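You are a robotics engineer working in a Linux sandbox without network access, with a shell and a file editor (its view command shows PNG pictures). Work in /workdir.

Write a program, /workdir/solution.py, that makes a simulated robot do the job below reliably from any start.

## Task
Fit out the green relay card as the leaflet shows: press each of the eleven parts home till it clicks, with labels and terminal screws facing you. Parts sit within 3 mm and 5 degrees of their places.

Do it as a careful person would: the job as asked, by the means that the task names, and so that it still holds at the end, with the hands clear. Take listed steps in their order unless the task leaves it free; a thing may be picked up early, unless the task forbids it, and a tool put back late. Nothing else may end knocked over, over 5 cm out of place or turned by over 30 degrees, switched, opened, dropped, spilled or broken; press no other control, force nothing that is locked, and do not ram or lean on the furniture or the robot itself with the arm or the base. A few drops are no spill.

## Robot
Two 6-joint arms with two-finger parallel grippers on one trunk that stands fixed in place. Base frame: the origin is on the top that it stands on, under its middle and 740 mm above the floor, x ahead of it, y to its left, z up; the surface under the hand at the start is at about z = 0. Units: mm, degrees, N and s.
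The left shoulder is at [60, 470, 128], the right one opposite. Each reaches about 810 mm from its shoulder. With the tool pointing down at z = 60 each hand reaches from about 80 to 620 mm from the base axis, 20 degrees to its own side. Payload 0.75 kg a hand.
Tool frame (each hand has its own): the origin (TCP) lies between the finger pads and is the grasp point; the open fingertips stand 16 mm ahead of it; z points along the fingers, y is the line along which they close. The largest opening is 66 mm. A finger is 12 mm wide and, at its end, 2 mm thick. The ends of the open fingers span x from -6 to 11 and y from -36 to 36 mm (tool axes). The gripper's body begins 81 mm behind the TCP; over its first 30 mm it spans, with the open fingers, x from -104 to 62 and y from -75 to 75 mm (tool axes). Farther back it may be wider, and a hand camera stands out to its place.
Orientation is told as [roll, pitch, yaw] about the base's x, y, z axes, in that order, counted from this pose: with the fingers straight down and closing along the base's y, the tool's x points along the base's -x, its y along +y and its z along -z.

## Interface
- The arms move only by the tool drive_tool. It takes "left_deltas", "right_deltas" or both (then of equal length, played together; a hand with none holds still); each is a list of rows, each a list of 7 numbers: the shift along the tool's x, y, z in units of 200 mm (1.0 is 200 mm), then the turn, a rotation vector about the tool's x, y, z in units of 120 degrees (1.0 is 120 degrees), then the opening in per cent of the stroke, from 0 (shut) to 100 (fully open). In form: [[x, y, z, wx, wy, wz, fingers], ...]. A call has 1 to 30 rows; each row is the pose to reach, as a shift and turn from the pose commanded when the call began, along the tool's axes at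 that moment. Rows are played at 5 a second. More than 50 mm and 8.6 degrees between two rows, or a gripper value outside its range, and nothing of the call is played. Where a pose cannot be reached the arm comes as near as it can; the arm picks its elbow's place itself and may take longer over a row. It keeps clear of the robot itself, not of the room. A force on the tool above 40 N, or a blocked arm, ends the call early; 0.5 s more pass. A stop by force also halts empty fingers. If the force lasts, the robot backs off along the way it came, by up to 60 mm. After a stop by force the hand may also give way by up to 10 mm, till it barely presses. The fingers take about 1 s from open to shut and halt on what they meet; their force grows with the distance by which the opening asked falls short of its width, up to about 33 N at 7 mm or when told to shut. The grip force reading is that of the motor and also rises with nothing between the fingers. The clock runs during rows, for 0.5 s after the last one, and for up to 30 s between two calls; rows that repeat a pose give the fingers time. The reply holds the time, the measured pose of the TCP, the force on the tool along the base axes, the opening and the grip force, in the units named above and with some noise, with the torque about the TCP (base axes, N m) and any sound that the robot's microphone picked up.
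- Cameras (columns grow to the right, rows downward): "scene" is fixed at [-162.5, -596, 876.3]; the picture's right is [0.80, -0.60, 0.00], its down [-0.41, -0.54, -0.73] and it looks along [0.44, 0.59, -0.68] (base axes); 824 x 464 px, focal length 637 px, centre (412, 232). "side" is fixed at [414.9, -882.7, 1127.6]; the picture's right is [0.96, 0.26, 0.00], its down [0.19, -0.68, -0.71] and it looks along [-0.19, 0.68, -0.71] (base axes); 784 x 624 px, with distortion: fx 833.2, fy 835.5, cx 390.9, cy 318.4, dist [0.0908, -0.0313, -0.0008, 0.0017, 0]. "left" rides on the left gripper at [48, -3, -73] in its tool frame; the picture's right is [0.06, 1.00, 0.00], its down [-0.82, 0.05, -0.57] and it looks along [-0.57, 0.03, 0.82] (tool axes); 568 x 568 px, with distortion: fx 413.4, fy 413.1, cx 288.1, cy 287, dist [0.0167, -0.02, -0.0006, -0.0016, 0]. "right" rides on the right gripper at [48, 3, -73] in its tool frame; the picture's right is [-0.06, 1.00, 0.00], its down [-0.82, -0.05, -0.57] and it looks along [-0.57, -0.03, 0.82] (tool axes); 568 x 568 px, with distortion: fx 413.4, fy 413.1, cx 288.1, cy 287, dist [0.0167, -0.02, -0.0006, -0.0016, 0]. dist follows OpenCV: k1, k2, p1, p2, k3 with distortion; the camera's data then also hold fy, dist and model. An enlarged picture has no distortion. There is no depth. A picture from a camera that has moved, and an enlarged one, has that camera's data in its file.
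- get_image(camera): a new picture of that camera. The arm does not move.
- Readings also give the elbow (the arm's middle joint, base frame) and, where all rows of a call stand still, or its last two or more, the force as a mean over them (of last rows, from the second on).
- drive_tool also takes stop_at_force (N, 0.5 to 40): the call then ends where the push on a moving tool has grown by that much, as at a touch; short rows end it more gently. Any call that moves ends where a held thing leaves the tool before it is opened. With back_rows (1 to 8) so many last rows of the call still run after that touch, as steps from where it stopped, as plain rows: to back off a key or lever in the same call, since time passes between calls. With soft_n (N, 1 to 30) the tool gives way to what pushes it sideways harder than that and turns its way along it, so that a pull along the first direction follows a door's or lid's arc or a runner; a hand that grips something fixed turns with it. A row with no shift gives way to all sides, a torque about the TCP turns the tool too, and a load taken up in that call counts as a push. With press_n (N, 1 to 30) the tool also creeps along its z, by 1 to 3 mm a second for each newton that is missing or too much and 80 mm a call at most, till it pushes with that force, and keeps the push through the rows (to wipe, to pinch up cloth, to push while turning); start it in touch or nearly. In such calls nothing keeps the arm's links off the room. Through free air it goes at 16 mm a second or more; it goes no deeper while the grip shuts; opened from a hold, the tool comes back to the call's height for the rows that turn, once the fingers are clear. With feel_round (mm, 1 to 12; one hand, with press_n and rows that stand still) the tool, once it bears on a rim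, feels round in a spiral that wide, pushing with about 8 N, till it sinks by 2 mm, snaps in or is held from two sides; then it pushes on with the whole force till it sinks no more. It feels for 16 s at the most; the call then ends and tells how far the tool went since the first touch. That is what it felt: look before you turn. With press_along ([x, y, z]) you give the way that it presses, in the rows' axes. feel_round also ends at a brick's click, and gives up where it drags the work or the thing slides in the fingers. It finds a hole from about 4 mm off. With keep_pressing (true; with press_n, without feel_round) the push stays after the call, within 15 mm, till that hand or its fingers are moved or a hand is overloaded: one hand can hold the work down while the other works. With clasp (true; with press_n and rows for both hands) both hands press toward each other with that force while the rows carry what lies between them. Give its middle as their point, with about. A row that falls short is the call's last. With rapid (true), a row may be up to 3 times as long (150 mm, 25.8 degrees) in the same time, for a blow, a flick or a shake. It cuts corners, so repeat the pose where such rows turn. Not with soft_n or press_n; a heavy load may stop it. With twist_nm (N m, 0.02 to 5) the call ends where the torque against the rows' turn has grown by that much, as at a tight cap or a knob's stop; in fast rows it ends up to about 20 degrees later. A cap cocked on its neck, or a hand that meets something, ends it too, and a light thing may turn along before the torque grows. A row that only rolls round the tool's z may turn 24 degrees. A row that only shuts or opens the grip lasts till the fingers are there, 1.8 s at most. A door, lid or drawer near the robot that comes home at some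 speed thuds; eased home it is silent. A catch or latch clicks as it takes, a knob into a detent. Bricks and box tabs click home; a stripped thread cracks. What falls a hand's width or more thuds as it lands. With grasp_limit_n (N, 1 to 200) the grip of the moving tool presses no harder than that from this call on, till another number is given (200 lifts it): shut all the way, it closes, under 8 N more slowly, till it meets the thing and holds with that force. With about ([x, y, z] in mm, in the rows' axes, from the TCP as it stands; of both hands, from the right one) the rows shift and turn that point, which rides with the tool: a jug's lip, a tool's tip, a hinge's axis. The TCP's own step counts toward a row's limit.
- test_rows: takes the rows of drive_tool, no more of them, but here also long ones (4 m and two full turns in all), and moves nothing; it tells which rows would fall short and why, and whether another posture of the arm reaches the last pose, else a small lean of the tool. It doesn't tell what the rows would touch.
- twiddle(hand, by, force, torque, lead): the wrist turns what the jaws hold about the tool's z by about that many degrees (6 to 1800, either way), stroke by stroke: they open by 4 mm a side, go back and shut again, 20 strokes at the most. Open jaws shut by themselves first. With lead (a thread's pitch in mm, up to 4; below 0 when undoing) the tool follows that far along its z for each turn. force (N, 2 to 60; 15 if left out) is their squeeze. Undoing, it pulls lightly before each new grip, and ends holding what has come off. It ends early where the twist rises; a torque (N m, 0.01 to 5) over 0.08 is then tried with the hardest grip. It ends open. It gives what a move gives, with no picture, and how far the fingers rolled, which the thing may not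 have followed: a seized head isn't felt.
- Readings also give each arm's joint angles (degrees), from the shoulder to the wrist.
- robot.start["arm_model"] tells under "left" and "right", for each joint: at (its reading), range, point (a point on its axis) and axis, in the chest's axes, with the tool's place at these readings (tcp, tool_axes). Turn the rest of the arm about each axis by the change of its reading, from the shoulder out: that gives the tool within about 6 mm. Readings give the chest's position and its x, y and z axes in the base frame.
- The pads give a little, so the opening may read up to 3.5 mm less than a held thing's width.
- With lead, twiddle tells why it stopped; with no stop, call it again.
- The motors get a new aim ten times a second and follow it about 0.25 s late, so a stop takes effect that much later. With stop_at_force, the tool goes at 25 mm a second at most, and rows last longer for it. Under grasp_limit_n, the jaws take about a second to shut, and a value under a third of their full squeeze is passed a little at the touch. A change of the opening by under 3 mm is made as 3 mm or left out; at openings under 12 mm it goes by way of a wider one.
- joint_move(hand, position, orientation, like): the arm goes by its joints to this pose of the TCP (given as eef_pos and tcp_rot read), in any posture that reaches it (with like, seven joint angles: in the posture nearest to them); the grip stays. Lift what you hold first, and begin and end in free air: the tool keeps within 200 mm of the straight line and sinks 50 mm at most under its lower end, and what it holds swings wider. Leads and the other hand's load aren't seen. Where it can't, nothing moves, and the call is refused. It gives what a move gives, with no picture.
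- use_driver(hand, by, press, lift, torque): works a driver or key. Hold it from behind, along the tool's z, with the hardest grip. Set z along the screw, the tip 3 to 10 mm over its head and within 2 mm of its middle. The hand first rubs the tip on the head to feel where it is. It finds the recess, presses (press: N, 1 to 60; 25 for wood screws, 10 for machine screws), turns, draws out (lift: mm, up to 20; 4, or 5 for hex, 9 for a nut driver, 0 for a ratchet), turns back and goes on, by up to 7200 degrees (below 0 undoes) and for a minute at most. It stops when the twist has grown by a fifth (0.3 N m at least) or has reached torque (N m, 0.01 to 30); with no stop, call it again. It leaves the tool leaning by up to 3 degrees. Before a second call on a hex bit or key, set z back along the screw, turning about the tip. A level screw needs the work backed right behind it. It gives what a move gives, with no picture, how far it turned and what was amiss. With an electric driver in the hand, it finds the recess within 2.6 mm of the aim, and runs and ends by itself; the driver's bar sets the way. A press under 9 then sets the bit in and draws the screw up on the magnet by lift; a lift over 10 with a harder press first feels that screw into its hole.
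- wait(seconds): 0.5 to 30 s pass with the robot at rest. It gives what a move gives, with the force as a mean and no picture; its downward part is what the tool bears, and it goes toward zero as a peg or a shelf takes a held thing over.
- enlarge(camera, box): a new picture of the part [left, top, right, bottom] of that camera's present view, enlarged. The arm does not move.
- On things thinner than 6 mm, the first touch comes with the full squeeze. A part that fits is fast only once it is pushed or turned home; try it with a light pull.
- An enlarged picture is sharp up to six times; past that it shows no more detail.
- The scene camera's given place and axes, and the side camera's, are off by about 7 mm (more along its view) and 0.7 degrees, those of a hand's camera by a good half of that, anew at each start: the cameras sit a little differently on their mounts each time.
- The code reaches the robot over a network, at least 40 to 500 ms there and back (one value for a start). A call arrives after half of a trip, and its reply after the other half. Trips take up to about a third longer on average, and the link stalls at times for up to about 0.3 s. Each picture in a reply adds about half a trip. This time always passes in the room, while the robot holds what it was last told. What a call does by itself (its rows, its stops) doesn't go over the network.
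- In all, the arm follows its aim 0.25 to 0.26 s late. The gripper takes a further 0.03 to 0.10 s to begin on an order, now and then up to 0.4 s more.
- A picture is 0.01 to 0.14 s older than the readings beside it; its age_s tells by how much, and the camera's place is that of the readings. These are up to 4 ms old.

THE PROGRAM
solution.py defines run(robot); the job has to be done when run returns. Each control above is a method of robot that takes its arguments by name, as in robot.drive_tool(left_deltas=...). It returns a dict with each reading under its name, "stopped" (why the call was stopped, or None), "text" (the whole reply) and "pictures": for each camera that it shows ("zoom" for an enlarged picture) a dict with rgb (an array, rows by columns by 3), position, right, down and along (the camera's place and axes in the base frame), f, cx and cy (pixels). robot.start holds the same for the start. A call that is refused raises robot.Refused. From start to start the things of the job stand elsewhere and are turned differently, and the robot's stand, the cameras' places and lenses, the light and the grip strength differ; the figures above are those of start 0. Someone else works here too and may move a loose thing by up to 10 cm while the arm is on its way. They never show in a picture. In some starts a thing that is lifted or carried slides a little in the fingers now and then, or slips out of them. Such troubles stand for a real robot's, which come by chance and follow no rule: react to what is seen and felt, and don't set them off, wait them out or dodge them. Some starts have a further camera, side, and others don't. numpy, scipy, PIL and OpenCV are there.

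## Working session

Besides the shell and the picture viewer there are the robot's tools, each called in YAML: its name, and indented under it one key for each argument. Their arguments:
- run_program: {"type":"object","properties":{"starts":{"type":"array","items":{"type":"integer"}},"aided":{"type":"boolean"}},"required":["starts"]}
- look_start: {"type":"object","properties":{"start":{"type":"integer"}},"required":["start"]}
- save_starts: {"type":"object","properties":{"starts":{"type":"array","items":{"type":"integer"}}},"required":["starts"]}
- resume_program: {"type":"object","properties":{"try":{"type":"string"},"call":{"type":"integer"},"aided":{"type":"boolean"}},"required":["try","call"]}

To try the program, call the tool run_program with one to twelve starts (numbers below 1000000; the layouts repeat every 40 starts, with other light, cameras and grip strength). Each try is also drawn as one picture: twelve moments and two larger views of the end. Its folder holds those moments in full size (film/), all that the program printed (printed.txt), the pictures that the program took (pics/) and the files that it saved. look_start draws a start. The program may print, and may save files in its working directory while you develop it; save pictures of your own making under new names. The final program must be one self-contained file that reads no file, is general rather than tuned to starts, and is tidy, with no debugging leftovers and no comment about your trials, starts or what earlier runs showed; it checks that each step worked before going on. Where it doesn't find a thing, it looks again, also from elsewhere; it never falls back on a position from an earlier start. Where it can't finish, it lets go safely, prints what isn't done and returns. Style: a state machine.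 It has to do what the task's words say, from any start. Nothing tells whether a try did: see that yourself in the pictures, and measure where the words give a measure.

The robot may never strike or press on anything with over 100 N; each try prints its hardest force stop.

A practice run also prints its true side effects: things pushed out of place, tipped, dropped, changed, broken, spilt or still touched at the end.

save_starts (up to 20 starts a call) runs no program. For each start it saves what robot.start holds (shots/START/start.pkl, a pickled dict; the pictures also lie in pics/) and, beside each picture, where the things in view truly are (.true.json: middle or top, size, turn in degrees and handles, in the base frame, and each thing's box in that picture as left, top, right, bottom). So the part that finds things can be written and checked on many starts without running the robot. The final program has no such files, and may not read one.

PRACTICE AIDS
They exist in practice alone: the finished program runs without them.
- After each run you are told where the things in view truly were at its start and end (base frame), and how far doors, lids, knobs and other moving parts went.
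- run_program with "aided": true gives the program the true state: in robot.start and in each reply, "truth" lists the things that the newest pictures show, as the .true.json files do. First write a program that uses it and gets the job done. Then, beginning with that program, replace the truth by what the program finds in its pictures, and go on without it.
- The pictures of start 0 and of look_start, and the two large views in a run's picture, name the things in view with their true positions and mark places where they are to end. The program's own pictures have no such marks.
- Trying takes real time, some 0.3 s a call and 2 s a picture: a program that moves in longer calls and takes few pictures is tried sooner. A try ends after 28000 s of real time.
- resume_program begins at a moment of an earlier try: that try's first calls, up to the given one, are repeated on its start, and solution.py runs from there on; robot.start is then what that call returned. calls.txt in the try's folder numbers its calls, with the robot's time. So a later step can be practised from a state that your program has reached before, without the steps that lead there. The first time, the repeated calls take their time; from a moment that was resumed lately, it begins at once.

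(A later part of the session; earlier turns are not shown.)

```bash
cd /workdir; cat src/s80_handle.py
```

```text
from s75_plan import *


# ---------------------------------------------------------------- handling a part

MOST_PUSH = 28.0


def heights(frame, points):
    return apply(frame, points[:, :3])[:, 2]


def surroundings(shape, frame, border):
    return apply(frame, shape.middle) + (shape.radius + border) * spread_directions(20)


def pick(bench, part, move):
    """Takes a part off the table.  Gives it as a thing in the tool's frame."""
    arm, kind = move.arm, part.kind
    fingers = finger_balls(move.opening)
    goal = part.frame @ move.grasp
    up = way_out(goal)
    depth = (heights(part.frame, kind.shape.corners).max() - heights(goal, fingers).min()) / up[2]
    arm.opening = move.opening
    bench.go(arm, shift(up * (depth + 22)) @ goal)
    shot = bench.look(arm, surroundings(kind.shape, part.frame, 14))
    view = among(shot, bench.known(part), part.middle, kind.shape.radius + 10)
    rating, frame = rated([view], kind, part.frame, belief((4, 4, 2), (DEG, DEG, 3 * DEG)))
    DEV('pregrasp', rating, difference(frame, part.frame))
    SNAP(f'pregrasp {rating:.2f}', view, kind.shape, frame)
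    if rating < 0.42 or kind.gap(frame, part.frame)[1] > 12 * DEG or abs(frame[2, 3] - part.frame[2, 3]) > 7:
        raise Trouble('it no longer lies as it did')

    goal = frame @ move.grasp
    if not arm.may_go(goal):
        raise Trouble('the hand may not go where it would take it')
    play = (move.opening - move.hold.width) / 2
    arm.line_up(shift(up * (depth + 2)) @ goal, min(play / 2.5, kind.shape.radius / 12))
    above_table = heights(part.frame @ move.grasp, fingers).min()
    further = above_table + 1.2 if above_table < 1.5 else 0
    arm.move(shift(-up * further) @ goal)
    DEV('down', arm.miss(), further=further, force=arm.force)
    if -arm.miss()[2] > 3 + further:
        raise Trouble('the fingers did not get down beside it')
    held = inv(arm.tool) @ frame
    arm.grip(0)
    DEV('shut', arm.gap, arm.squeeze, arm.miss(), width=move.hold.width)
    arm.move(shift(up * (depth + 8)) @ arm.tool, stride=9)
    DEV('lifted', arm.gap, arm.squeeze)
    if not holding(arm, move.hold):
        raise Trouble('the fingers did not get hold of it')
    return Thing(kind.shape, centred(held, move.hold))


def holding(arm, hold):
    return max(hold.width - 5, 1) < arm.gap < hold.width + 3


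def centred(held, hold):
    """A part's pose in the tool's frame once the fingers have squared it up."""
    normal = held[:3, hold.axis] * np.sign(held[1, hold.axis])
    middle = apply(held, hold.middle)
    return pose(rot(np.cross(normal, EY)), middle * (1, 0, 1)) @ shift(-middle) @ held


def held_pose(shot, kind, hold, before):
    """A rating and the pose, in the tool's frame, for the part that a shot shows between the fingers."""
    view = View(shot.camera, shot.pictures, [(finger_shape(hold.width + 1.6), shot.tool, 0.1)])
    sight = np.r_[unit(apply(shot.tool @ before, kind.shape.middle) - shot.camera[:3, 3]), 0, 0, 0]

    def reading(angle, slide, freedom):
        start = shot.tool @ pose(rot(EY * angle * DEG), TIP + slide) @ shift(-TIP) @ before
        at_tips = carry(start[:3, 3], apply(shot.tool, TIP), np.eye(3))
        prior = belief((1.5, 0.4, 1.5), np.array([1, freedom, 1]) * DEG, shot.tool[:3, :3]) + 2 * np.outer(sight, sight)
        rating, frame = rated([view], kind, start, at_tips.T @ prior @ at_tips, 2.8)
        slip = np.array(kind.gap(inv(shot.tool) @ frame, before))
        return rating - min(slip @ (0.012, 0.004 / DEG), 0.16), rating, inv(shot.tool) @ frame

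    ways = [reading(0, 0, 1.5)] + [reading(angle, 0, 8) for angle in (0, -6, 6)]
    if max(way[0] for way in ways) < 0.72:
        ways += [reading(angle, 4 * slide, 8) for angle in (0, -15, 15, -30, 30) for slide in (0, EX, -EX, EZ, -EZ)]
    DEV('   ways', len(ways), first=ways[0][1])
    return max(ways, key=lambda way: way[0])[1:]


def check_load(bench, move, kind, load):
    """Looks how the part sits in the fingers, and where the card is."""
    arm = move.arm
    if not holding(arm, move.hold):
        raise Trouble('it has slipped out of the fingers')
    shot = bench.look(arm, surroundings(load.shape, arm.tool @ load.frame, 45 if move.seats else 10))
    if move.seats and not bench.register(shot, load):
        raise Trouble('the card does not show as it should')
    rating, frame = held_pose(shot, kind, move.hold, load.frame)
    DEV('in hand', rating, slip=difference(frame, load.frame), gap=arm.gap)
    SNAP(f'held {rating:.2f}', View(shot.camera, shot.pictures), kind.shape, shot.tool @ frame)
    if rating < 0.38:
        raise Trouble('it has turned in the fingers')
    load.frame = frame


def let_go(arm, opening):
    """Opens the fingers and draws them off the part."""
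    arm.drive([arm.tool], 1)
    arm.grip(opening)
    arm.move(shift(way_out(arm.tool) * 35) @ arm.tool, stride=7)


def set_down(bench, part, move, load):
    """Lays the held part on the table."""
    arm = move.arm
    goal = move.target @ inv(load.frame)
    goal[2, 3] += max(-clearance(goal, finger_balls(move.opening), [])[0], 0)
    arm.move(shift(0, 0, 6) @ goal, shift(0, 0, -1) @ goal, stride=3)
    DEV('set down', arm.miss(), force=arm.force)
    part.frame = arm.tool @ load.frame
    part.frame[2, 3] -= heights(part.frame, part.shape.corners).min()
    let_go(arm, move.hold.width + 14)


def seat_error(kind, frame, seat):
    """How a pose differs from the seated one, along the card's axes."""
    return min((difference(inv(seat) @ frame @ twin, np.eye(4)) for twin in kind.twins), key=lambda step: norm(step[3:]))


def is_in(kind, error):
    """Whether a part with this error is past the mouth of its socket."""
    return error[2] < kind.travel - kind.mouth and norm(error[:2]) < 2.5 and norm(error[3:]) < 8 * DEG


def has_clicked(arm):
    return arm.heard.rfind('snap') > arm.heard.rfind('pop')


def align(bench, move, kind, load, aside):
    """Brings the held part upright and just over its socket."""
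    arm = move.arm
    for _ in range(3):
        check_load(bench, move, kind, load)
        goal = shift(aside) @ move.target @ inv(load.frame)
        if (slack(arm, arm.linkage.solve(goal)) < -4 * DEG
                or clearance(goal, hand_balls(move.hold.width), bench.fixed_blocks())[0] < -2):
            break
        if apart(goal, arm.tool)[1] < 5 * DEG:
            hover = bench.card[:3, :3] @ kind.lead + (kind.travel + 3) * EZ
            return arm.line_up(shift(hover) @ goal, 0.9, load.frame[:3, 3])
        arm.move(shift(bench.card[:3, :3] @ kind.stage + (kind.travel + 10) * EZ) @ goal, rest=1)
    raise Trouble('it has slid too far in the fingers')


def enter(move, kind, load):
    """Lowers the part into its socket.  If it catches on the bevel, pushes it gently to all sides in turn."""
    arm, foot = move.arm, load.frame[:3, 3]
    arm.heard = ''
    over = shift(move.target[:3, :3] @ kind.lead * -0.85 - EZ) @ arm.goal
    arm.move(over, shift(0, 0, -6) @ over, stride=2)
    DEV('enter', seat_error(kind, arm.tool @ load.frame, move.target), force=arm.force)
    angles = np.arange(13.0)
    sideways = min(3.0, kind.force / 4) * np.minimum(np.minimum(angles + 1, angles[::-1]) / 2, 1)
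    for _ in range(2):
        arm.push(np.c_[sideways * np.cos(angles), sideways * np.sin(angles), np.full(len(angles), -3.0)], foot)
        error = seat_error(kind, arm.tool @ load.frame, move.target)
        DEV('rocked', error, force=arm.force, gap=arm.gap)
        if has_clicked(arm) or is_in(kind, error):
            return True
        if error[2] > kind.travel - kind.mouth / 3:
            break
    return False


def bear_down(arm, point, force):
    """Presses straight down at a point on the tool, harder and harder, till it clicks or slides aside."""
    start, last = apply(arm.tool, point), 0
    for level in np.unique(np.minimum(force + np.array([-3, 2, 6]), MOST_PUSH)):
        if has_clicked(arm) or arm.force[2] > 35 or norm((apply(arm.tool, point) - start)[:2]) > 2.5:
            return
        stopped = arm.push(-np.outer(np.linspace(last, level, 2 + int(level - last) // 5)[1:], EZ), point)
        DEV('   press', level, apply(arm.tool, point) - start, force=arm.force, gap=arm.gap, stopped=stopped)
        if stopped:
            return
        last = level


def back_out(bench, move, kind, load):
    """Draws the held part straight up out of its socket, and takes it to where it shows."""
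    arm = move.arm
    above = shift(0, 0, kind.travel + 10 - seat_error(kind, arm.tool @ load.frame, move.target)[2]) @ arm.tool
    arm.move(above, shift(bench.card[:3, :3] @ kind.stage) @ above, stride=4, rest=1)


def press_by_fingertips(bench, part):
    """Presses a part that stands in its socket home with the shut fingers.  Gives the arm that did."""
    crown = apply(part.frame, part.kind.crown)
    tools = np.array([pose(bench.card[:3, :3] @ tool_axes(yaw * DEG), crown) @ shift(-TIP) for yaw in range(0, 360, 30)])
    costs = [body_crowding(tools, strain(arm, tools, 0), bench.fixed_blocks(part)) + np.abs(tools[:, :3, 0] @ bench.card[:3, 1])
             + norm(crown - arm.linkage.shoulder) / 200 for arm in bench.arms]
    side, index = np.unravel_index(np.argmin(costs), np.shape(costs))
    arm, goal = bench.arms[side], tools[index]
    arm.opening, arm.heard = 0, ''
    bench.go(arm, shift(0, 0, 20) @ goal)
    bench.register(bench.look(arm))
    arm.line_up(shift(0, 0, 4) @ goal, 1.2)
    arm.move(shift(0, 0, -2) @ goal, stride=2)
    bear_down(arm, TIP, part.kind.force + 3)
    arm.drive([arm.tool], 1)
    arm.move(shift(0, 0, 25) @ arm.tool)
    arm.grip(FULL_GAP)
    return arm


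def measure_seat(bench, arm, part, seat):
    """Looks how a part sits on its socket.  Gives its error, or None if it does not show there."""
    shot = bench.look(arm, surroundings(part.shape, seat, 35))
    bench.register(shot)
    view = among(shot, bench.known(part), part.middle, part.shape.radius + 10)
    rating, frame = max((rated([view], part.kind, start, belief((0.7, 0.7, 4), 2 * DEG))
                         for start in (seat, part.frame, shift(0, 0, 3) @ seat)), key=lambda way: way[0])
    DEV('seat', rating, seat_error(part.kind, frame, seat))
    SNAP(f'seat {rating:.2f}', view, part.shape, frame)
    if rating < 0.5:
        return None
    part.frame = frame
    return seat_error(part.kind, frame, seat)
```

```bash
cd /workdir; cat src/s90_main.py src/s50_arm.py
```

```text
from s80_handle import *


# ---------------------------------------------------------------- the job

MOST_PICKS, MOST_MISSES, MOST_MISHAPS = 12, 5, 10


class State(Enum):
    SURVEY = auto()
    CHOOSE = auto()
    SEARCH = auto()
    INSPECT = auto()
    PICK = auto()
    SET_DOWN = auto()
    CARRY = auto()
    ENTER = auto()
    PRESS = auto()
    BACK_OUT = auto()
    RELEASE = auto()
    VERIFY = auto()
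    PRESS_AGAIN = auto()
    RECOVER = auto()
    FINISH = auto()
    DONE = auto()


class Job:
    """The state machine.  Each state is the method of its name, which gives the next state."""

    def __init__(self, robot):
        self.bench, self.setbacks = Bench(robot), (Trouble, robot.Refused)
        self.state, self.waiting = State.SURVEY, list(self.bench.parts)
        self.part = self.seat = self.last_seen = self.arm = self.move = self.load = None
        self.failures, self.picks, self.misses, self.presses, self.mishaps = [], 0, 0, 0, 0

    def step(self):
        DEV('==', self.state.name, self.part and self.part.kind.name)
        try:
            self.state = getattr(self, self.state.name.lower())()
        except self.setbacks as setback:
            print(f'{self.part.kind.name if self.part else "work place"}: {setback}')
            DEV('TROUBLE', setback)
            self.mishaps += 1
            self.state = State.RECOVER

    def survey(self):
        survey(self.bench)
        return State.CHOOSE

    def choose(self):
        if not self.waiting:
            return State.FINISH
        self.part = self.waiting.pop(0)
        self.seat, self.last_seen = self.bench.card @ shift(self.part.seat), self.bench.card[:3, 3]
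        self.failures, self.picks, self.mishaps = [], 0, 0
        return State.SEARCH

    def search(self):
        if self.part.frame is None:
            search(self.bench, self.part, self.last_seen)
        return State.INSPECT

    def inspect(self):
        self.last_seen = self.part.middle
        if not inspect(self.bench, self.part):
            self.bench.refuted.append((self.part.kind, self.last_seen))
            self.part.frame = None
            raise Trouble('it is not where it was thought to be')
        if is_in(self.part.kind, seat_error(self.part.kind, self.part.frame, self.seat)) and self.presses < 3:
            return State.PRESS_AGAIN
        return State.PICK if self.picks < MOST_PICKS else State.CHOOSE

    def pick(self):
        self.picks, self.presses = self.picks + 1, 0
        self.move = Planner(self.bench, self.part, self.seat, self.failures).next_move()
        if self.move is None:
            raise Trouble('the fingers have no room to take it')
        DEV('move', self.move.arm.side, self.move.cost, self.move.seats, self.move.grasp, self.move.opening, self.move.target)
        self.arm = self.move.arm
        self.failures.append((self.arm, self.part.frame @ self.move.grasp))
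        self.load = pick(self.bench, self.part, self.move)
        self.part.frame = None
        return State.CARRY if self.move.seats else State.SET_DOWN

    def bring_over_target(self, height, beside=0):
        self.bench.go(self.arm, shift(height * EZ + beside) @ self.move.target @ inv(self.load.frame), self.load)

    def set_down(self):
        self.bring_over_target(18)
        check_load(self.bench, self.move, self.part.kind, self.load)
        set_down(self.bench, self.part, self.move, self.load)
        self.load = None
        return State.INSPECT

    def carry(self):
        self.bring_over_target(self.part.kind.travel + 10, self.seat[:3, :3] @ self.part.kind.stage)
        self.misses = 0
        return State.ENTER

    def enter(self):
        aside = 1.3 * (self.misses > 1) * rot(EZ * 2.4 * self.misses)[0]
        align(self.bench, self.move, self.part.kind, self.load, aside)
        return State.PRESS if enter(self.move, self.part.kind, self.load) else State.BACK_OUT

    def press(self):
        kind = self.part.kind
        bear_down(self.arm, apply(self.load.frame, kind.crown), kind.force)
        error = seat_error(kind, self.arm.tool @ self.load.frame, self.seat)
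        DEV('pressed', has_clicked(self.arm), error)
        stands = kind.force > 10 and is_in(kind, error) and error[2] < 2
        return State.RELEASE if has_clicked(self.arm) or stands else State.BACK_OUT

    def back_out(self):
        self.misses += 1
        back_out(self.bench, self.move, self.part.kind, self.load)
        if self.misses == MOST_MISSES:
            raise Trouble('it does not go into its socket')
        return State.ENTER

    def release(self):
        self.part.frame, self.load = self.arm.tool @ self.load.frame, None
        let_go(self.arm, self.move.hold.width + 6)
        return State.VERIFY

    def verify(self):
        error = measure_seat(self.bench, self.arm, self.part, self.seat)
        if has_clicked(self.arm) and (error is None or norm(error[:3]) < 5):
            self.part.frame, self.part.home = self.seat, True
            return State.CHOOSE
        return State.INSPECT

    def press_again(self):
        self.presses += 1
        self.arm = press_by_fingertips(self.bench, self.part)
        return State.VERIFY

    def recover(self):
        """Lays down what is still held, and frees the hand."""
        if self.mishaps > MOST_MISHAPS + 3:
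            return State.FINISH
        if self.load and self.arm.opening == 0 and self.arm.gap > 1:
            self.move.target = resting_place(self.bench, self.arm, self.part.kind, self.load)
            self.bring_over_target(25)
            set_down(self.bench, self.part, self.move, self.load)
        elif self.load:
            self.last_seen = self.arm.tool[:3, 3]
        self.load = None
        if self.part is None:
            return State.SURVEY if self.mishaps < 3 else State.FINISH
        return State.SEARCH if self.mishaps < MOST_MISHAPS else State.CHOOSE

    def finish(self):
        for arm in self.bench.arms:
            try:
                self.bench.park(arm)
            except self.setbacks as setback:
                print(f'The {arm.side} hand is not back at its place: {setback}')
        missing = [part.kind.name for part in self.bench.parts if not part.home]
        print('Not fitted: ' + ', '.join(missing) if missing else 'All eleven parts are home.')
        return State.DONE


def run(robot):
    job = Job(robot)
    while job.state is not State.DONE:
        job.step()
from s45_room import *
from s30_vision import *
from s40_kin import *


# ---------------------------------------------------------------- driving an arm

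ROW_SHIFT, ROW_TURN, MOST_ROWS = 200.0, 120 * DEG, 30
FINGER_GIVE = 0.036  # by how many mm a newton the fingers stand wider than is read
STIFFNESS = np.array([43, 265, 227, 78, 37, 10.4]) * 1000  # of the joints, in N mm a radian


class Trouble(Exception):
    """A step did not work out."""


def camera_pose(data):
    left, _, right = np.linalg.svd(np.stack([data['right'], data['down'], data['along']], 1))
    return pose(left @ right, data['position'])


def line(start, goal, stride):
    """Poses along a straight line, at most stride mm apart."""
    step = difference(goal, start)
    count = int(max(norm(step[:3]) / stride, norm(step[3:]) / (7 * DEG))) + 1
    return [nudge(start, step * (k + 1) / count) for k in range(count)]


class Arm:
    """One arm and its camera.  All poses are true ones: the readings' errors are taken out."""

    def __init__(self, robot, side):
        self.robot, self.side, self.other = robot, side, None
        self.linkage = Linkage(robot.start['arm_model'][side], robot.start['chest position'])
        self.offsets, self.local_offsets, self.turning = np.zeros((3, 6))
        self.opening, self.heard, self.balance = FULL_GAP, '', np.ones(3)
        self.foot = self.linkage.shoulder * (1, 1, 0)
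        self.barred = [rod(self.foot, self.foot + 84 * EZ, 118), rod(self.foot, self.foot + 300 * EZ, 70)]
        self.read(robot.start)
        self.command = self.reading
        self.goal = self.tool
        self.lens = Picture(robot.start['pictures'][side])
        self.told_mount = inv(self.reading) @ camera_pose(robot.start['pictures'][side])
        self.mount = self.told_mount

    def read(self, reply):
        angles = reply[self.side + '_tcp_rot']
        self.reading = pose(Rotation.from_euler('xyz', angles, degrees=True).as_matrix() @ FINGERS_DOWN,
                            reply[self.side + '_eef_pos'])
        self.read_joints = self.joints_at(self.reading, self.linkage.angles(reply[self.side + '_joint angles']))
        self.gap, self.squeeze = reply[self.side + '_finger_gap'], reply[self.side + '_finger_force']
        self.force = np.array(reply[self.side + '_contact_force'])
        self.heard += ''.join(row for row in reply['text'].splitlines() if row.startswith('heard'))

    def joints_at(self, reading, near):
        """The joint readings, with their rounding made good from the pose that was read."""
        weights = np.array([1, 1, 1, 100, 100, 100])
        slopes = self.linkage.jacobian(near) * weights[:, None]
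        miss = difference(reading, self.linkage.tool(near)) * weights
        return near + np.linalg.solve(slopes.T @ slopes + 2500 * np.eye(6), slopes.T @ miss)

    @property
    def joints(self):
        return self.read_joints + self.offsets + self.local_offsets

    @property
    def tool(self):
        return self.linkage.tool(self.joints)

    def trailing(self, joints):
        """How far the joints stay off their aims, by their friction and the way they last turned."""
        stretch = (norm((self.linkage.tool(joints) @ (0, 0, -170, 1))[:2] - self.linkage.shoulder[:2]) - 290) / 200
        sag = np.array([0, 0.67 + 0.52 * stretch, 0.42, 0, 0, 0])
        friction = np.array([0.16, 0.56 + 0.28 * stretch, 0.43, 0.17, 0.21, 0.14])
        return (sag - friction * self.turning) * DEG

    def command_for(self, goal, push=(0, 0, 0), point=TIP):
        """The command that brings the tool from its last goal to this one, and pushes there with a force."""
        joints, before = self.linkage.solve(np.array([goal, self.goal]))
        if not np.isfinite(joints - before).all():
            raise Trouble('a pose is out of reach')
        self.turning = np.clip(self.turning + (joints - before) / (0.1 * DEG), -1, 1)
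        self.goal = goal
        give = np.array(push) @ self.linkage.jacobian(joints, apply(goal, point))[:3] / STIFFNESS
        return self.linkage.tool(joints + give - self.trailing(joints) - self.offsets - self.local_offsets)

    def barred_at(self, tool):
        """Where the zone round the arm's foot, which the robot bars by its readings, truly lies for a hand near this pose."""
        error = tool @ inv(self.linkage.tool(self.linkage.solve(tool) - self.offsets))
        return [Block(error @ block.frame, block.half, block.rounding + 2) for block in self.barred]

    def rows(self, commands):
        steps = [difference(inv(self.command) @ command, np.eye(4)) for command in commands]
        return {self.side + '_deltas': [[*step[:3] / ROW_SHIFT, *step[3:] / ROW_TURN, 100 * self.opening / FULL_GAP]
                                        for step in steps]}

    def may_go(self, goal):
        """Whether the robot lets the hand go straight to a pose near by."""
        aim = self.command @ inv(self.tool) @ goal
        return 'fall short' not in self.robot.test_rows(**self.rows(line(self.command, aim, 10)))['text']

    def play(self, aims, rest=0):
        """Sends these commands, and stays at the last for some rows.  Gives why the arm was stopped, or None."""
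        commands = [self.command]
        for aim in aims:
            commands += line(commands[-1], aim, 48)
        commands = commands[1:] + commands[-1:] * rest
        for first in range(0, len(commands), MOST_ROWS):
            batch = commands[first:first + MOST_ROWS]
            reply = self.robot.drive_tool(**self.rows(batch))
            self.command = batch[-1]
            self.read(reply)
            if reply['stopped'] or 'out of reach' in reply['text']:
                self.other.read(reply)
                for arm in (self, self.other):
                    arm.command = arm.reading
                    arm.jump(arm.tool)
                return reply['stopped'] or 'out of reach'
        return None

    def drive(self, goals, rest=0):
        """Goes through these poses, from where the hand truly is."""
        self.goal, self.turning = self.tool, np.zeros(6)
        return self.play([self.command_for(goal) for goal in goals], rest)

    def move(self, *goals, stride=6, rest=0):
        """Goes to these poses one after the other, in straight lines."""
        stopped = self.drive([step for a, b in zip((self.tool, *goals), goals) for step in line(a, b, stride)], rest)
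        if stopped:
            raise Trouble('the hand was stopped: ' + stopped)

    def push(self, forces, point):
        """Pushes on what it touches with these forces in turn, at a point on the tool, turned as at its last goal."""
        goal = shift(-self.miss(point) - 2 * EZ) @ self.goal
        self.goal, self.turning = self.tool, np.zeros(6)
        return self.play([self.command_for(goal, force, point) for force in forces], 1)

    def miss(self, point=TIP):
        """How far a point on the tool is short of its goal."""
        return apply(self.goal, point) - apply(self.tool, point)

    def line_up(self, goal, tolerance, point=TIP):
        """Goes to goal, and on again till a point on the tool is near enough over its place."""
        for allowance in (1, 1.2, 1.4, 1.6):
            far = norm((apply(goal, point) - apply(self.tool, point))[:2]) > 8
            self.move(*[shift(0, 0, 6) @ goal] * int(far), goal, rest=1)
            DEV('   line up', self.miss(point), force=self.force)
            if norm(self.miss(point) * (1, 1, 0.3)) < tolerance * allowance:
                return
            if norm(self.miss(point)) > 4 and norm(self.force) > 14:
                break
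        if norm(self.miss(point)) > 4:
            raise Trouble('the hand is held off its place')

    def jump(self, goal):
        """Goes to a pose by the joints, after which the commanded pose is known exactly.  Gives whether it could."""
        command = self.command_for(goal)
        angles = Rotation.from_matrix(command[:3, :3] @ FINGERS_DOWN).as_euler('xyz', degrees=True)
        like = np.insert(self.linkage.solve(command) * self.linkage.signs / DEG, 2, 0)
        try:
            self.read(self.robot.joint_move(hand=self.side, position=command[:3, 3].tolist(),
                                            orientation=angles.tolist(), like=like.tolist()))
        except self.robot.Refused as refusal:
            DEV('JUMP REFUSED', refusal)
            return False
        self.command = command
        return True

    def grip(self, opening):
        self.opening = min(opening, FULL_GAP)
        self.play([], 1)

    def look(self, points=None, border=10):
        """A view through the hand's camera, enlarged to these points if any are given."""
        size = self.lens.size
        low, high = 0 * size, size
        if points is not None:
            at = self.lens.pixels(apply(inv(self.tool @ self.mount), points))
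            low, high = np.clip(at.min(0) - border, 0, size), np.clip(at.max(0) + border, 0, size)
        side = max((high - low).max(), size[0] / 6)
        corner = np.clip((low + high - side) / 2, 0, size - side)
        data = self.robot.enlarge(camera=self.side, box=[int(v) for v in (*corner, *(corner + side))])['pictures']['zoom']
        joints = self.joints_at(camera_pose(data) @ inv(self.told_mount), self.read_joints)
        return self.placed(Shot(None, [Picture(data, self.balance)], arm=self, joints=joints,
                                gap=self.gap + FINGER_GIVE * self.squeeze))

    def anchor(self, shot, correction):
        """Takes it that the hand truly was where this correction puts it when it took the shot."""
        joints = self.linkage.solve(correction @ shot.tool)
        if np.isfinite(joints).all():
            self.local_offsets = (joints - shot.joints - self.offsets + np.pi) % (2 * np.pi) - np.pi
        self.placed(shot)

    def placed(self, shot):
        """Sets where a shot was taken from, by the present calibration."""
        shot.tool = self.linkage.tool(shot.joints + self.offsets + self.local_offsets)
        shot.camera = shot.tool @ self.mount
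        shot.blockers[:1] = [(finger_shape(shot.gap), shot.tool, 0.8)]
        return shot


@dataclass
class Shot(View):
    """A view from a hand's camera."""
    arm: Arm = None
    joints: np.ndarray = None
    gap: float = FULL_GAP
    tool: np.ndarray = None
```

```bash
cd /workdir; cat src/s75_plan.py src/s72_seek.py
```

```text
from s72_seek import *


# ---------------------------------------------------------------- choosing a grasp

MOST_TILT = 56 * DEG
FINGER_PLAY = (7, 4.5, 2.5)


@dataclass
class Move:
    """How an arm is to take a part, and where to."""
    cost: float
    arm: Arm
    hold: Hold
    grasp: np.ndarray   # the tool's pose in the part's frame
    opening: float
    target: np.ndarray
    seats: bool


def bearings(kind):
    """For each way in which the fingers may lie on a part: the hold, and the tool's pose in the part's frame."""
    holds, grasps = [], []
    for hold, sign, angle in itertools.product(kind.holds, (1, -1), np.arange(0, 360, 5) * DEG):
        across = sign * np.eye(3)[hold.axis]
        ahead = rot(across * angle) @ np.eye(3)[hold.axis - 1]
        holds.append(hold)
        grasps.append(pose(np.c_[np.cross(across, ahead), across, ahead], hold.middle) @ shift(-TIP))
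    return holds, np.array(grasps)


def way_out(tool):
    """The direction nearest to straight up in which the open fingers slide off a part."""
    return unit(EZ - tool[2, 1] * tool[:3, 1])


def strain(arm, tools, tilt_weight):
    """The cost of holding a hand in these poses; infinite where the arm cannot."""
    tilt = np.arccos(np.clip(-tools[..., 2, 2], -1, 1))
    costs = np.full(tilt.shape, np.inf)
    upright = tools[tilt < MOST_TILT]
    room = np.minimum(*(slack(arm, arm.linkage.solve(shift(0, 0, rise) @ upright)) for rise in (0, 35)))
    costs[tilt < MOST_TILT] = np.where(room > 0, np.exp(-np.abs(room) / (8 * DEG)), np.inf)
    return costs + tilt_weight * tilt ** 2 + 8 * tools[..., 2, 1] ** 2


def crowding(room, least, scale):
    return np.where(room > least, 3 * np.exp(-np.abs(room - least) / scale), np.inf)


def body_crowding(tools, costs, blocks):
    """The costs with that of the room for the gripper's body added."""
    costs, open_to = costs.copy(), np.isfinite(costs)
    costs[open_to] += crowding(clearance(tools[open_to], BODY_BALLS, blocks), 0, 4)
    return costs


def place_tips(kind, hold, grasp, stations, seats):
    """Shifts a grasp over the held faces to where it grips well and has room.

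    The stations are the part's poses, each with the blocks round it.  Gives the cost, the grasp and the opening.
    """
    plane = np.delete(np.eye(3), hold.axis, 0)
    half = plane @ hold.half
    offsets = np.stack(np.meshgrid(*np.linspace(-np.maximum(0.8 * half, 4), np.maximum(0.8 * half, 4), 11).T), -1).reshape(-1, 2)
    edge = offsets[:, None] + np.outer(np.linspace(-5, 5, 15), plane @ grasp[:3, 0])
    touch = np.clip((half - np.abs(edge)).min(-1) / min(3.5, half.min()), 0, 1)
    contact = (edge * touch[..., None]).sum(1) / np.maximum(touch.sum(1), 1e-6)[:, None]
    costs = np.where(touch.mean(1) > 0.08, hold.cost - 0.8 * np.log(touch.mean(1) + 1e-6), np.inf)
    costs += 0.4 * dot(contact / half, contact / half)
    if seats:
        costs += 0.04 * norm((hold.middle + contact @ plane - kind.crown) * (1, 1, 0) @ plane.T) ** 2
    grasps = np.array([shift(offset @ plane) @ grasp for offset in offsets])
    for frame, _ in stations:
        costs[clearance(frame @ grasps, finger_balls(hold.width)[::2], []) < -0.5] = np.inf
    grasps, costs = grasps[np.isfinite(costs)], costs[np.isfinite(costs)]
    if not len(costs):
        return np.inf, grasp, FULL_GAP
    openings = np.minimum(hold.width + 2 * np.array(FINGER_PLAY), FULL_GAP)
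    for frame, blocks in stations[::-1]:
        blocks = [block for block in blocks + blocks_of(kind.shape, frame) if block.distance(frame[None, :3, 3])[0] < 90]
        rooms = np.array([clearance(frame @ grasps, finger_balls(opening), blocks, -9, 6) for opening in openings])
        costs = costs + crowding(rooms, 0.3, 1.5).min(0)
    best = costs.argmin()
    return costs[best], grasps[best], openings[rooms[:, best].argmax()]


def spots(kind, frame, blocks, count, seed):
    """Poses in which a part, now in frame, could be laid down on free table, and what speaks against each."""
    shape, random = kind.shape, np.random.default_rng(seed)
    places = random.uniform((70, -280, 8), (450, 380, 8), (count, 3))
    room = np.min([block.distance(places) for block in blocks], 0) - shape.radius
    places, room = places[room > 12], room[room > 12]
    rests = np.array(kind.rests())
    present = np.max([rests @ twin[:3, :3] @ -frame[2, :3] for twin in kind.twins], 0)
    chances = 1 + len(rests) * (present == present.max())
    chosen = random.choice(len(rests), len(places), p=chances / chances.sum())
    uprights = [shift(0, 0, max((shape.corners - shape.middle) @ down)) @ pose(standing(down)) @ shift(-shape.middle)
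                for down in rests]
    frames = np.array([pose(rot(EZ * random.uniform(0, 2 * np.pi)), place * (1, 1, 0)) @ uprights[rest]
                       for place, rest in zip(places, chosen)])
    return frames, 1.5 * np.exp(-room / 20) + 1.5 * (present < present.max())[chosen]


def resting_place(bench, arm, kind, load):
    """The handiest pose in which to lay down what a hand holds."""
    blocks = bench.fixed_blocks() + arm.barred
    frames, costs = spots(kind, arm.tool @ load.frame, blocks, 3000, 0)
    tools = frames @ inv(load.frame)
    costs = body_crowding(tools, costs + strain(arm, tools, 0.6), blocks)
    costs += norm(tools[:, :3, 3] - arm.tool[:3, 3]) / 200 + np.maximum(-clearance(tools, finger_balls(arm.gap), []), 0)
    return frames[costs.argmin()]


class Planner:
    """Finds the next move for a part: into its seat, or to a spot from where that can be done."""

    def __init__(self, bench, part, seat, failures):
        self.bench, self.part, self.kind = bench, part, part.kind
        self.holds, self.grasps = bearings(part.kind)
        nearest = min(bench.arms, key=lambda arm: norm(arm.foot - part.middle))
        self.blocks = bench.fixed_blocks(part)
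        if norm(nearest.foot - part.middle) < 300:
            self.blocks += nearest.barred_at(pose(FINGERS_DOWN, part.middle))
        self.seats = [seat @ twin for twin in part.kind.twins]
        self.seed = len(failures)
        self.hold_costs = np.array([hold.cost for hold in self.holds])
        self.take = self.costs_at(part.frame, 0.6)
        for arm, tool in failures:
            alike = [apart(tool, part.frame @ grasp) < np.array([25, 25 * DEG]) for grasp in self.grasps]
            self.take[bench.arms.index(arm)] += 2.0 * np.all(alike, 1)
        self.fit = np.array([self.costs_at(frame, 3.0) for frame in self.seats])

    def costs_at(self, frame, tilt_weight):
        """For each arm and bearing: the cost of holding the part in this pose."""
        tools = frame @ self.grasps
        return np.array([body_crowding(tools, strain(arm, tools, tilt_weight), self.blocks) for arm in self.bench.arms])

    def best_move(self, source, targets, costs, seats, tries):
        """The best move by costs for each target, arm and bearing, once the fingers' room is counted in."""
        best = None
        costs = costs + self.hold_costs
        queue = costs.min((0, 1))
        for _ in range(tries):
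            index = queue.argmin()
            if queue[index] >= (best.cost if best else np.inf):
                break
            target, side = np.unravel_index(costs[..., index].argmin(), costs.shape[:2])
            arm, hold = self.bench.arms[side], self.holds[index]
            stations = [(source, self.blocks), (targets[target], self.blocks)]
            extra, grasp, opening = place_tips(self.kind, hold, self.grasps[index], stations, seats)
            cost = costs[target, side, index] + extra - hold.cost
            allowed = clearance(source @ grasp, hand_balls(opening), arm.barred_at(source @ grasp), -99)[0] > -1
            if allowed and cost < (best.cost if best else np.inf):
                best = Move(cost, arm, hold, grasp, opening, targets[target], seats)
            queue += min(extra - hold.cost, 2) / 2 * (np.abs(self.grasps[:, :3, 1:3] - self.grasps[index, :3, 1:3]).max((1, 2)) < 0.2)
            queue[index] = np.inf
        return best

    def into_seat(self, source, take, tries):
        return self.best_move(source, self.seats, take + self.fit, True, tries)

    def rough_costs(self, frames, costs):
        """For each pose of the part: the least cost of holding it there too, by the joints alone."""
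        least = np.full(len(frames), np.inf)
        for arm, row in zip(self.bench.arms, costs + self.hold_costs):
            usable = np.flatnonzero(np.isfinite(row))
            for first in range(0, len(usable), 20):
                some = usable[first:first + 20]
                tools = frames[:, None] @ self.grasps[some]
                low = (tools[..., 2, :3] @ BODY_CORNERS.T).min(-1) + tools[..., 2, 3] < 6
                least = np.minimum(least, np.where(low, np.inf, strain(arm, tools, 0.6) + row[some]).min(1))
        return least

    def by_way_of_table(self):
        """The first of two moves, with the cost of both."""
        take = self.take.copy()
        for index in np.flatnonzero(np.isfinite(take).any(0)):
            if index % 2:
                take[:, index] = np.inf
            else:
                take[:, index] += place_tips(self.kind, self.holds[index], self.grasps[index],
                                             [(self.part.frame, self.blocks)], False)[0] - self.hold_costs[index]
        frames, against = spots(self.kind, self.part.frame, self.blocks, 5000, self.seed)
        rough = against + self.rough_costs(frames, take) + np.minimum(self.rough_costs(frames, self.fit.min(0)), 30)
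        take = np.where(np.isfinite(take), self.take, np.inf)
        moves = []
        for index in np.argsort(rough)[:min(np.isfinite(rough).sum(), 150)]:
            there = self.costs_at(frames[index], 0.6)
            onward = min((there + self.fit + self.hold_costs).min(), 30)
            moves.append((against[index] + (take + there + self.hold_costs).min() + onward, onward, index, there))
        best = None
        for _, onward, index, there in sorted(moves, key=lambda entry: entry[0])[:4]:
            move = self.best_move(self.part.frame, [frames[index]], (take + there)[None], False, 6)
            if move:
                second = self.into_seat(frames[index], there, 3)
                move.cost += against[index] + (second.cost if second else 30)
                best = move if best is None or move.cost < best.cost else best
        return best

    def next_move(self):
        direct = self.into_seat(self.part.frame, self.take, 30)
        if direct and direct.cost < 5:
            return direct
        return min(filter(None, (direct, self.by_way_of_table())), key=lambda move: move.cost, default=None)
from s70_bench import *


# ---------------------------------------------------------------- looking for the parts

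def survey(bench):
    """Calibrates both arms, looks the table over and notes what stands on it."""
    bench.things = [Thing(LEAFLET, shift(420, y, 0) @ LEAFLET_SLOPE) for y in (-560, -140, 280)]
    bench.things.append(Thing(WALL, shift(610, 0, 0)))
    for arm in bench.arms:
        arm.jump(home_pose(arm))
    bench.out, shots = set(), []
    for arm, count in ((bench.left, 4), (bench.right, 3)):
        shots += bench.calibrate(arm, count)
        need = own_cells(bench, arm)
        for shot in shots:
            need *= 1 - bench.sight(shot.arm, shot.arm.placed(shot).camera[None], CELLS)[0] * shot.unhidden(CELLS)
        shots += bench.scan(arm, CELLS, need)
    boxes = find_box(shots, HOLDER, 'black'), find_box(shots, TRAY, 'red')
    bench.things = find_leaflets(shots, bench.card) + [thing for thing in boxes if thing]
    spot_parts(bench, shots, 0.45)


def own_cells(bench, arm):
    """1 for the cells of the table on an arm's side, else 0."""
    bare = np.min([block.distance(CELLS) for block in bench.stand], 0) > 0
    return 1.0 * (bare & ((CELLS[:, 1] > 0) == (arm is bench.left)))


def spot_parts(bench, shots, least):
    """Seeks the missing parts in these shots, the most striking kinds first."""
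    lookouts = [Lookout(shot, bench.known()) for shot in shots]
    for kind in sorted(KINDS, key=lambda k: (not k.shape.opaque.any(), k.shape.radius < 25, not k.colour, not k.keyed)):
        missing = [part for part in bench.parts if part.kind is kind and part.frame is None]
        placed = [part for part in bench.parts if part.frame is not None]
        if not missing:
            continue
        blocks = bench.fixed_blocks() + [Block(part.frame @ shift(part.shape.middle), part.shape.high - part.shape.middle)
                                         for part in placed]
        for rating, frame in candidates(lookouts, bench.known(), blocks, kind, len(missing)):
            middle = apply(frame, kind.shape.middle)
            taken = any(norm(middle - part.middle) < 25 for part in placed if part.kind is kind)
            refuted = any(norm(middle - place) < 10 for other, place in bench.refuted if other is kind)
            if missing and rating > least and not taken and not refuted:
                placed.append(missing.pop())
                placed[-1].frame = frame
                DEV('spotted', kind.name, rating, frame)
                for lookout in lookouts:
                    lookout.blank(placed[-1], 3)


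def search(bench, part, last_seen):
    """Looks for a part round where it was last, then all over the table."""
    shots = []
    for arm in bench.arms:
        arm.opening = FULL_GAP
    for reach in (130, 2000):
        near = norm((CELLS - last_seen)[:, :2]) < reach
        for arm in sorted(bench.arms, key=lambda arm: norm(arm.linkage.shoulder - last_seen)):
            for shot in bench.scan(arm, CELLS, near * own_cells(bench, arm)):
                shots.append(shot)
                spot_parts(bench, [shot], 0.66)
                if part.frame is not None:
                    return
        spot_parts(bench, shots, 0.55 if reach < 200 else 0.42)
        if part.frame is not None:
            return
    bench.refuted = []
    raise Trouble('it is nowhere to be seen')


def close_view(bench, part, earlier):
    """A view of a part from close by, and from another side than the earlier ones."""
    middle, radius = part.middle, part.shape.radius
    others = bench.known(part)
    probes = apply(part.frame, part.shape.middle + (part.shape.high - part.shape.middle) * spread_directions(14))
    choices = []
    for arm in bench.arms:
        tools = bench.free_outlooks(arm, middle, 190, (22, 40))
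        eyes = (tools @ arm.mount)[:, :3, 3]
        worth = {tuple(eye): among(View(shift(eye), []), others, middle, radius).unhidden(probes).mean()
                 + sum(min(norm(eye - view.camera[:3, 3]), 170) / 200 for view in earlier) + norm((eye - middle)[:2]) / 400
                 for eye in np.unique(eyes.round(), axis=0)}
        bias = 0.15 * (arm in bench.out) - norm(arm.linkage.shoulder - middle) / 600
        choices += [(worth[tuple(eye)] + bias - 0.06 * effort, arm, tool)
                    for eye, tool, effort in zip(eyes.round(), tools, bench.effort(arm, tools))]
    if not choices:
        raise Trouble('it lies out of reach')
    _, arm, tool = max(choices, key=lambda choice: choice[0])
    arm.opening = FULL_GAP
    bench.go(arm, tool)
    shot = bench.look(arm, middle + (radius + 35) * spread_directions(20))
    bench.register(shot)
    for thing in others:
        if isinstance(thing, Part) and not thing.home or thing.shape is HOLDER:
            refresh(bench, shot, thing)
    return among(shot, others, middle, radius + 30)


def refresh(bench, shot, thing):
    """Sets a thing's place by a shot, if it shows there."""
    view = among(shot, bench.known(thing), thing.middle, thing.shape.radius)
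    fit = fit_shape([view], thing.shape, thing.frame, [4, 2.5, 1.5, 1], 1.5, belief((3, 3, 1), 0.7 * DEG))
    if fit.quality > 0.6 and fit.support > 60:
        thing.frame = fit.frame


def grounded(shape, frame):
    """A pose put right on the table, if it is nearly there."""
    lowest = apply(frame, shape.corners)[:, 2].min()
    return shift(0, 0, -lowest * (lowest < 3.5)) @ frame


def inspect(bench, part):
    """Looks at a part till it is clear how it lies.  Gives whether it is there at all."""
    kind, views = part.kind, []
    ways = [(0, part.frame)]
    for _ in range(3):
        views.insert(0, close_view(bench, part, views))
        lowest = apply(part.frame, kind.shape.corners)[:, 2].min()
        arguments = views, kind, part.middle, 14
        ways = [rated(views, kind, frame, LYING) for _, frame in ways]
        ways = distinct(kind, ways + readings(*arguments, kind.rests(), lowest * (lowest > 5)), 4)
        if 0.42 < ways[0][0] < 0.7 and kind.shape.radius < 25:
            ways = distinct(kind, ways + readings(*arguments, spread_directions(70), max(lowest, 1)), 4)
        DEV('inspect', kind.name, [float(w[0]) for w in ways], ways[0][1], moved=kind.gap(ways[0][1], part.frame))
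        SNAP(f'inspect {ways[0][0]:.2f}', views[0], kind.shape, ways[0][1])
        if ways[0][0] < 0.45:
            return False
        part.frame = grounded(kind.shape, ways[0][1])
        if ways[0][0] > 0.62 and all(rating < ways[0][0] - 0.1 / len(views) for rating, _ in ways[1:]):
            return True
    return ways[0][0] > 0.52
```

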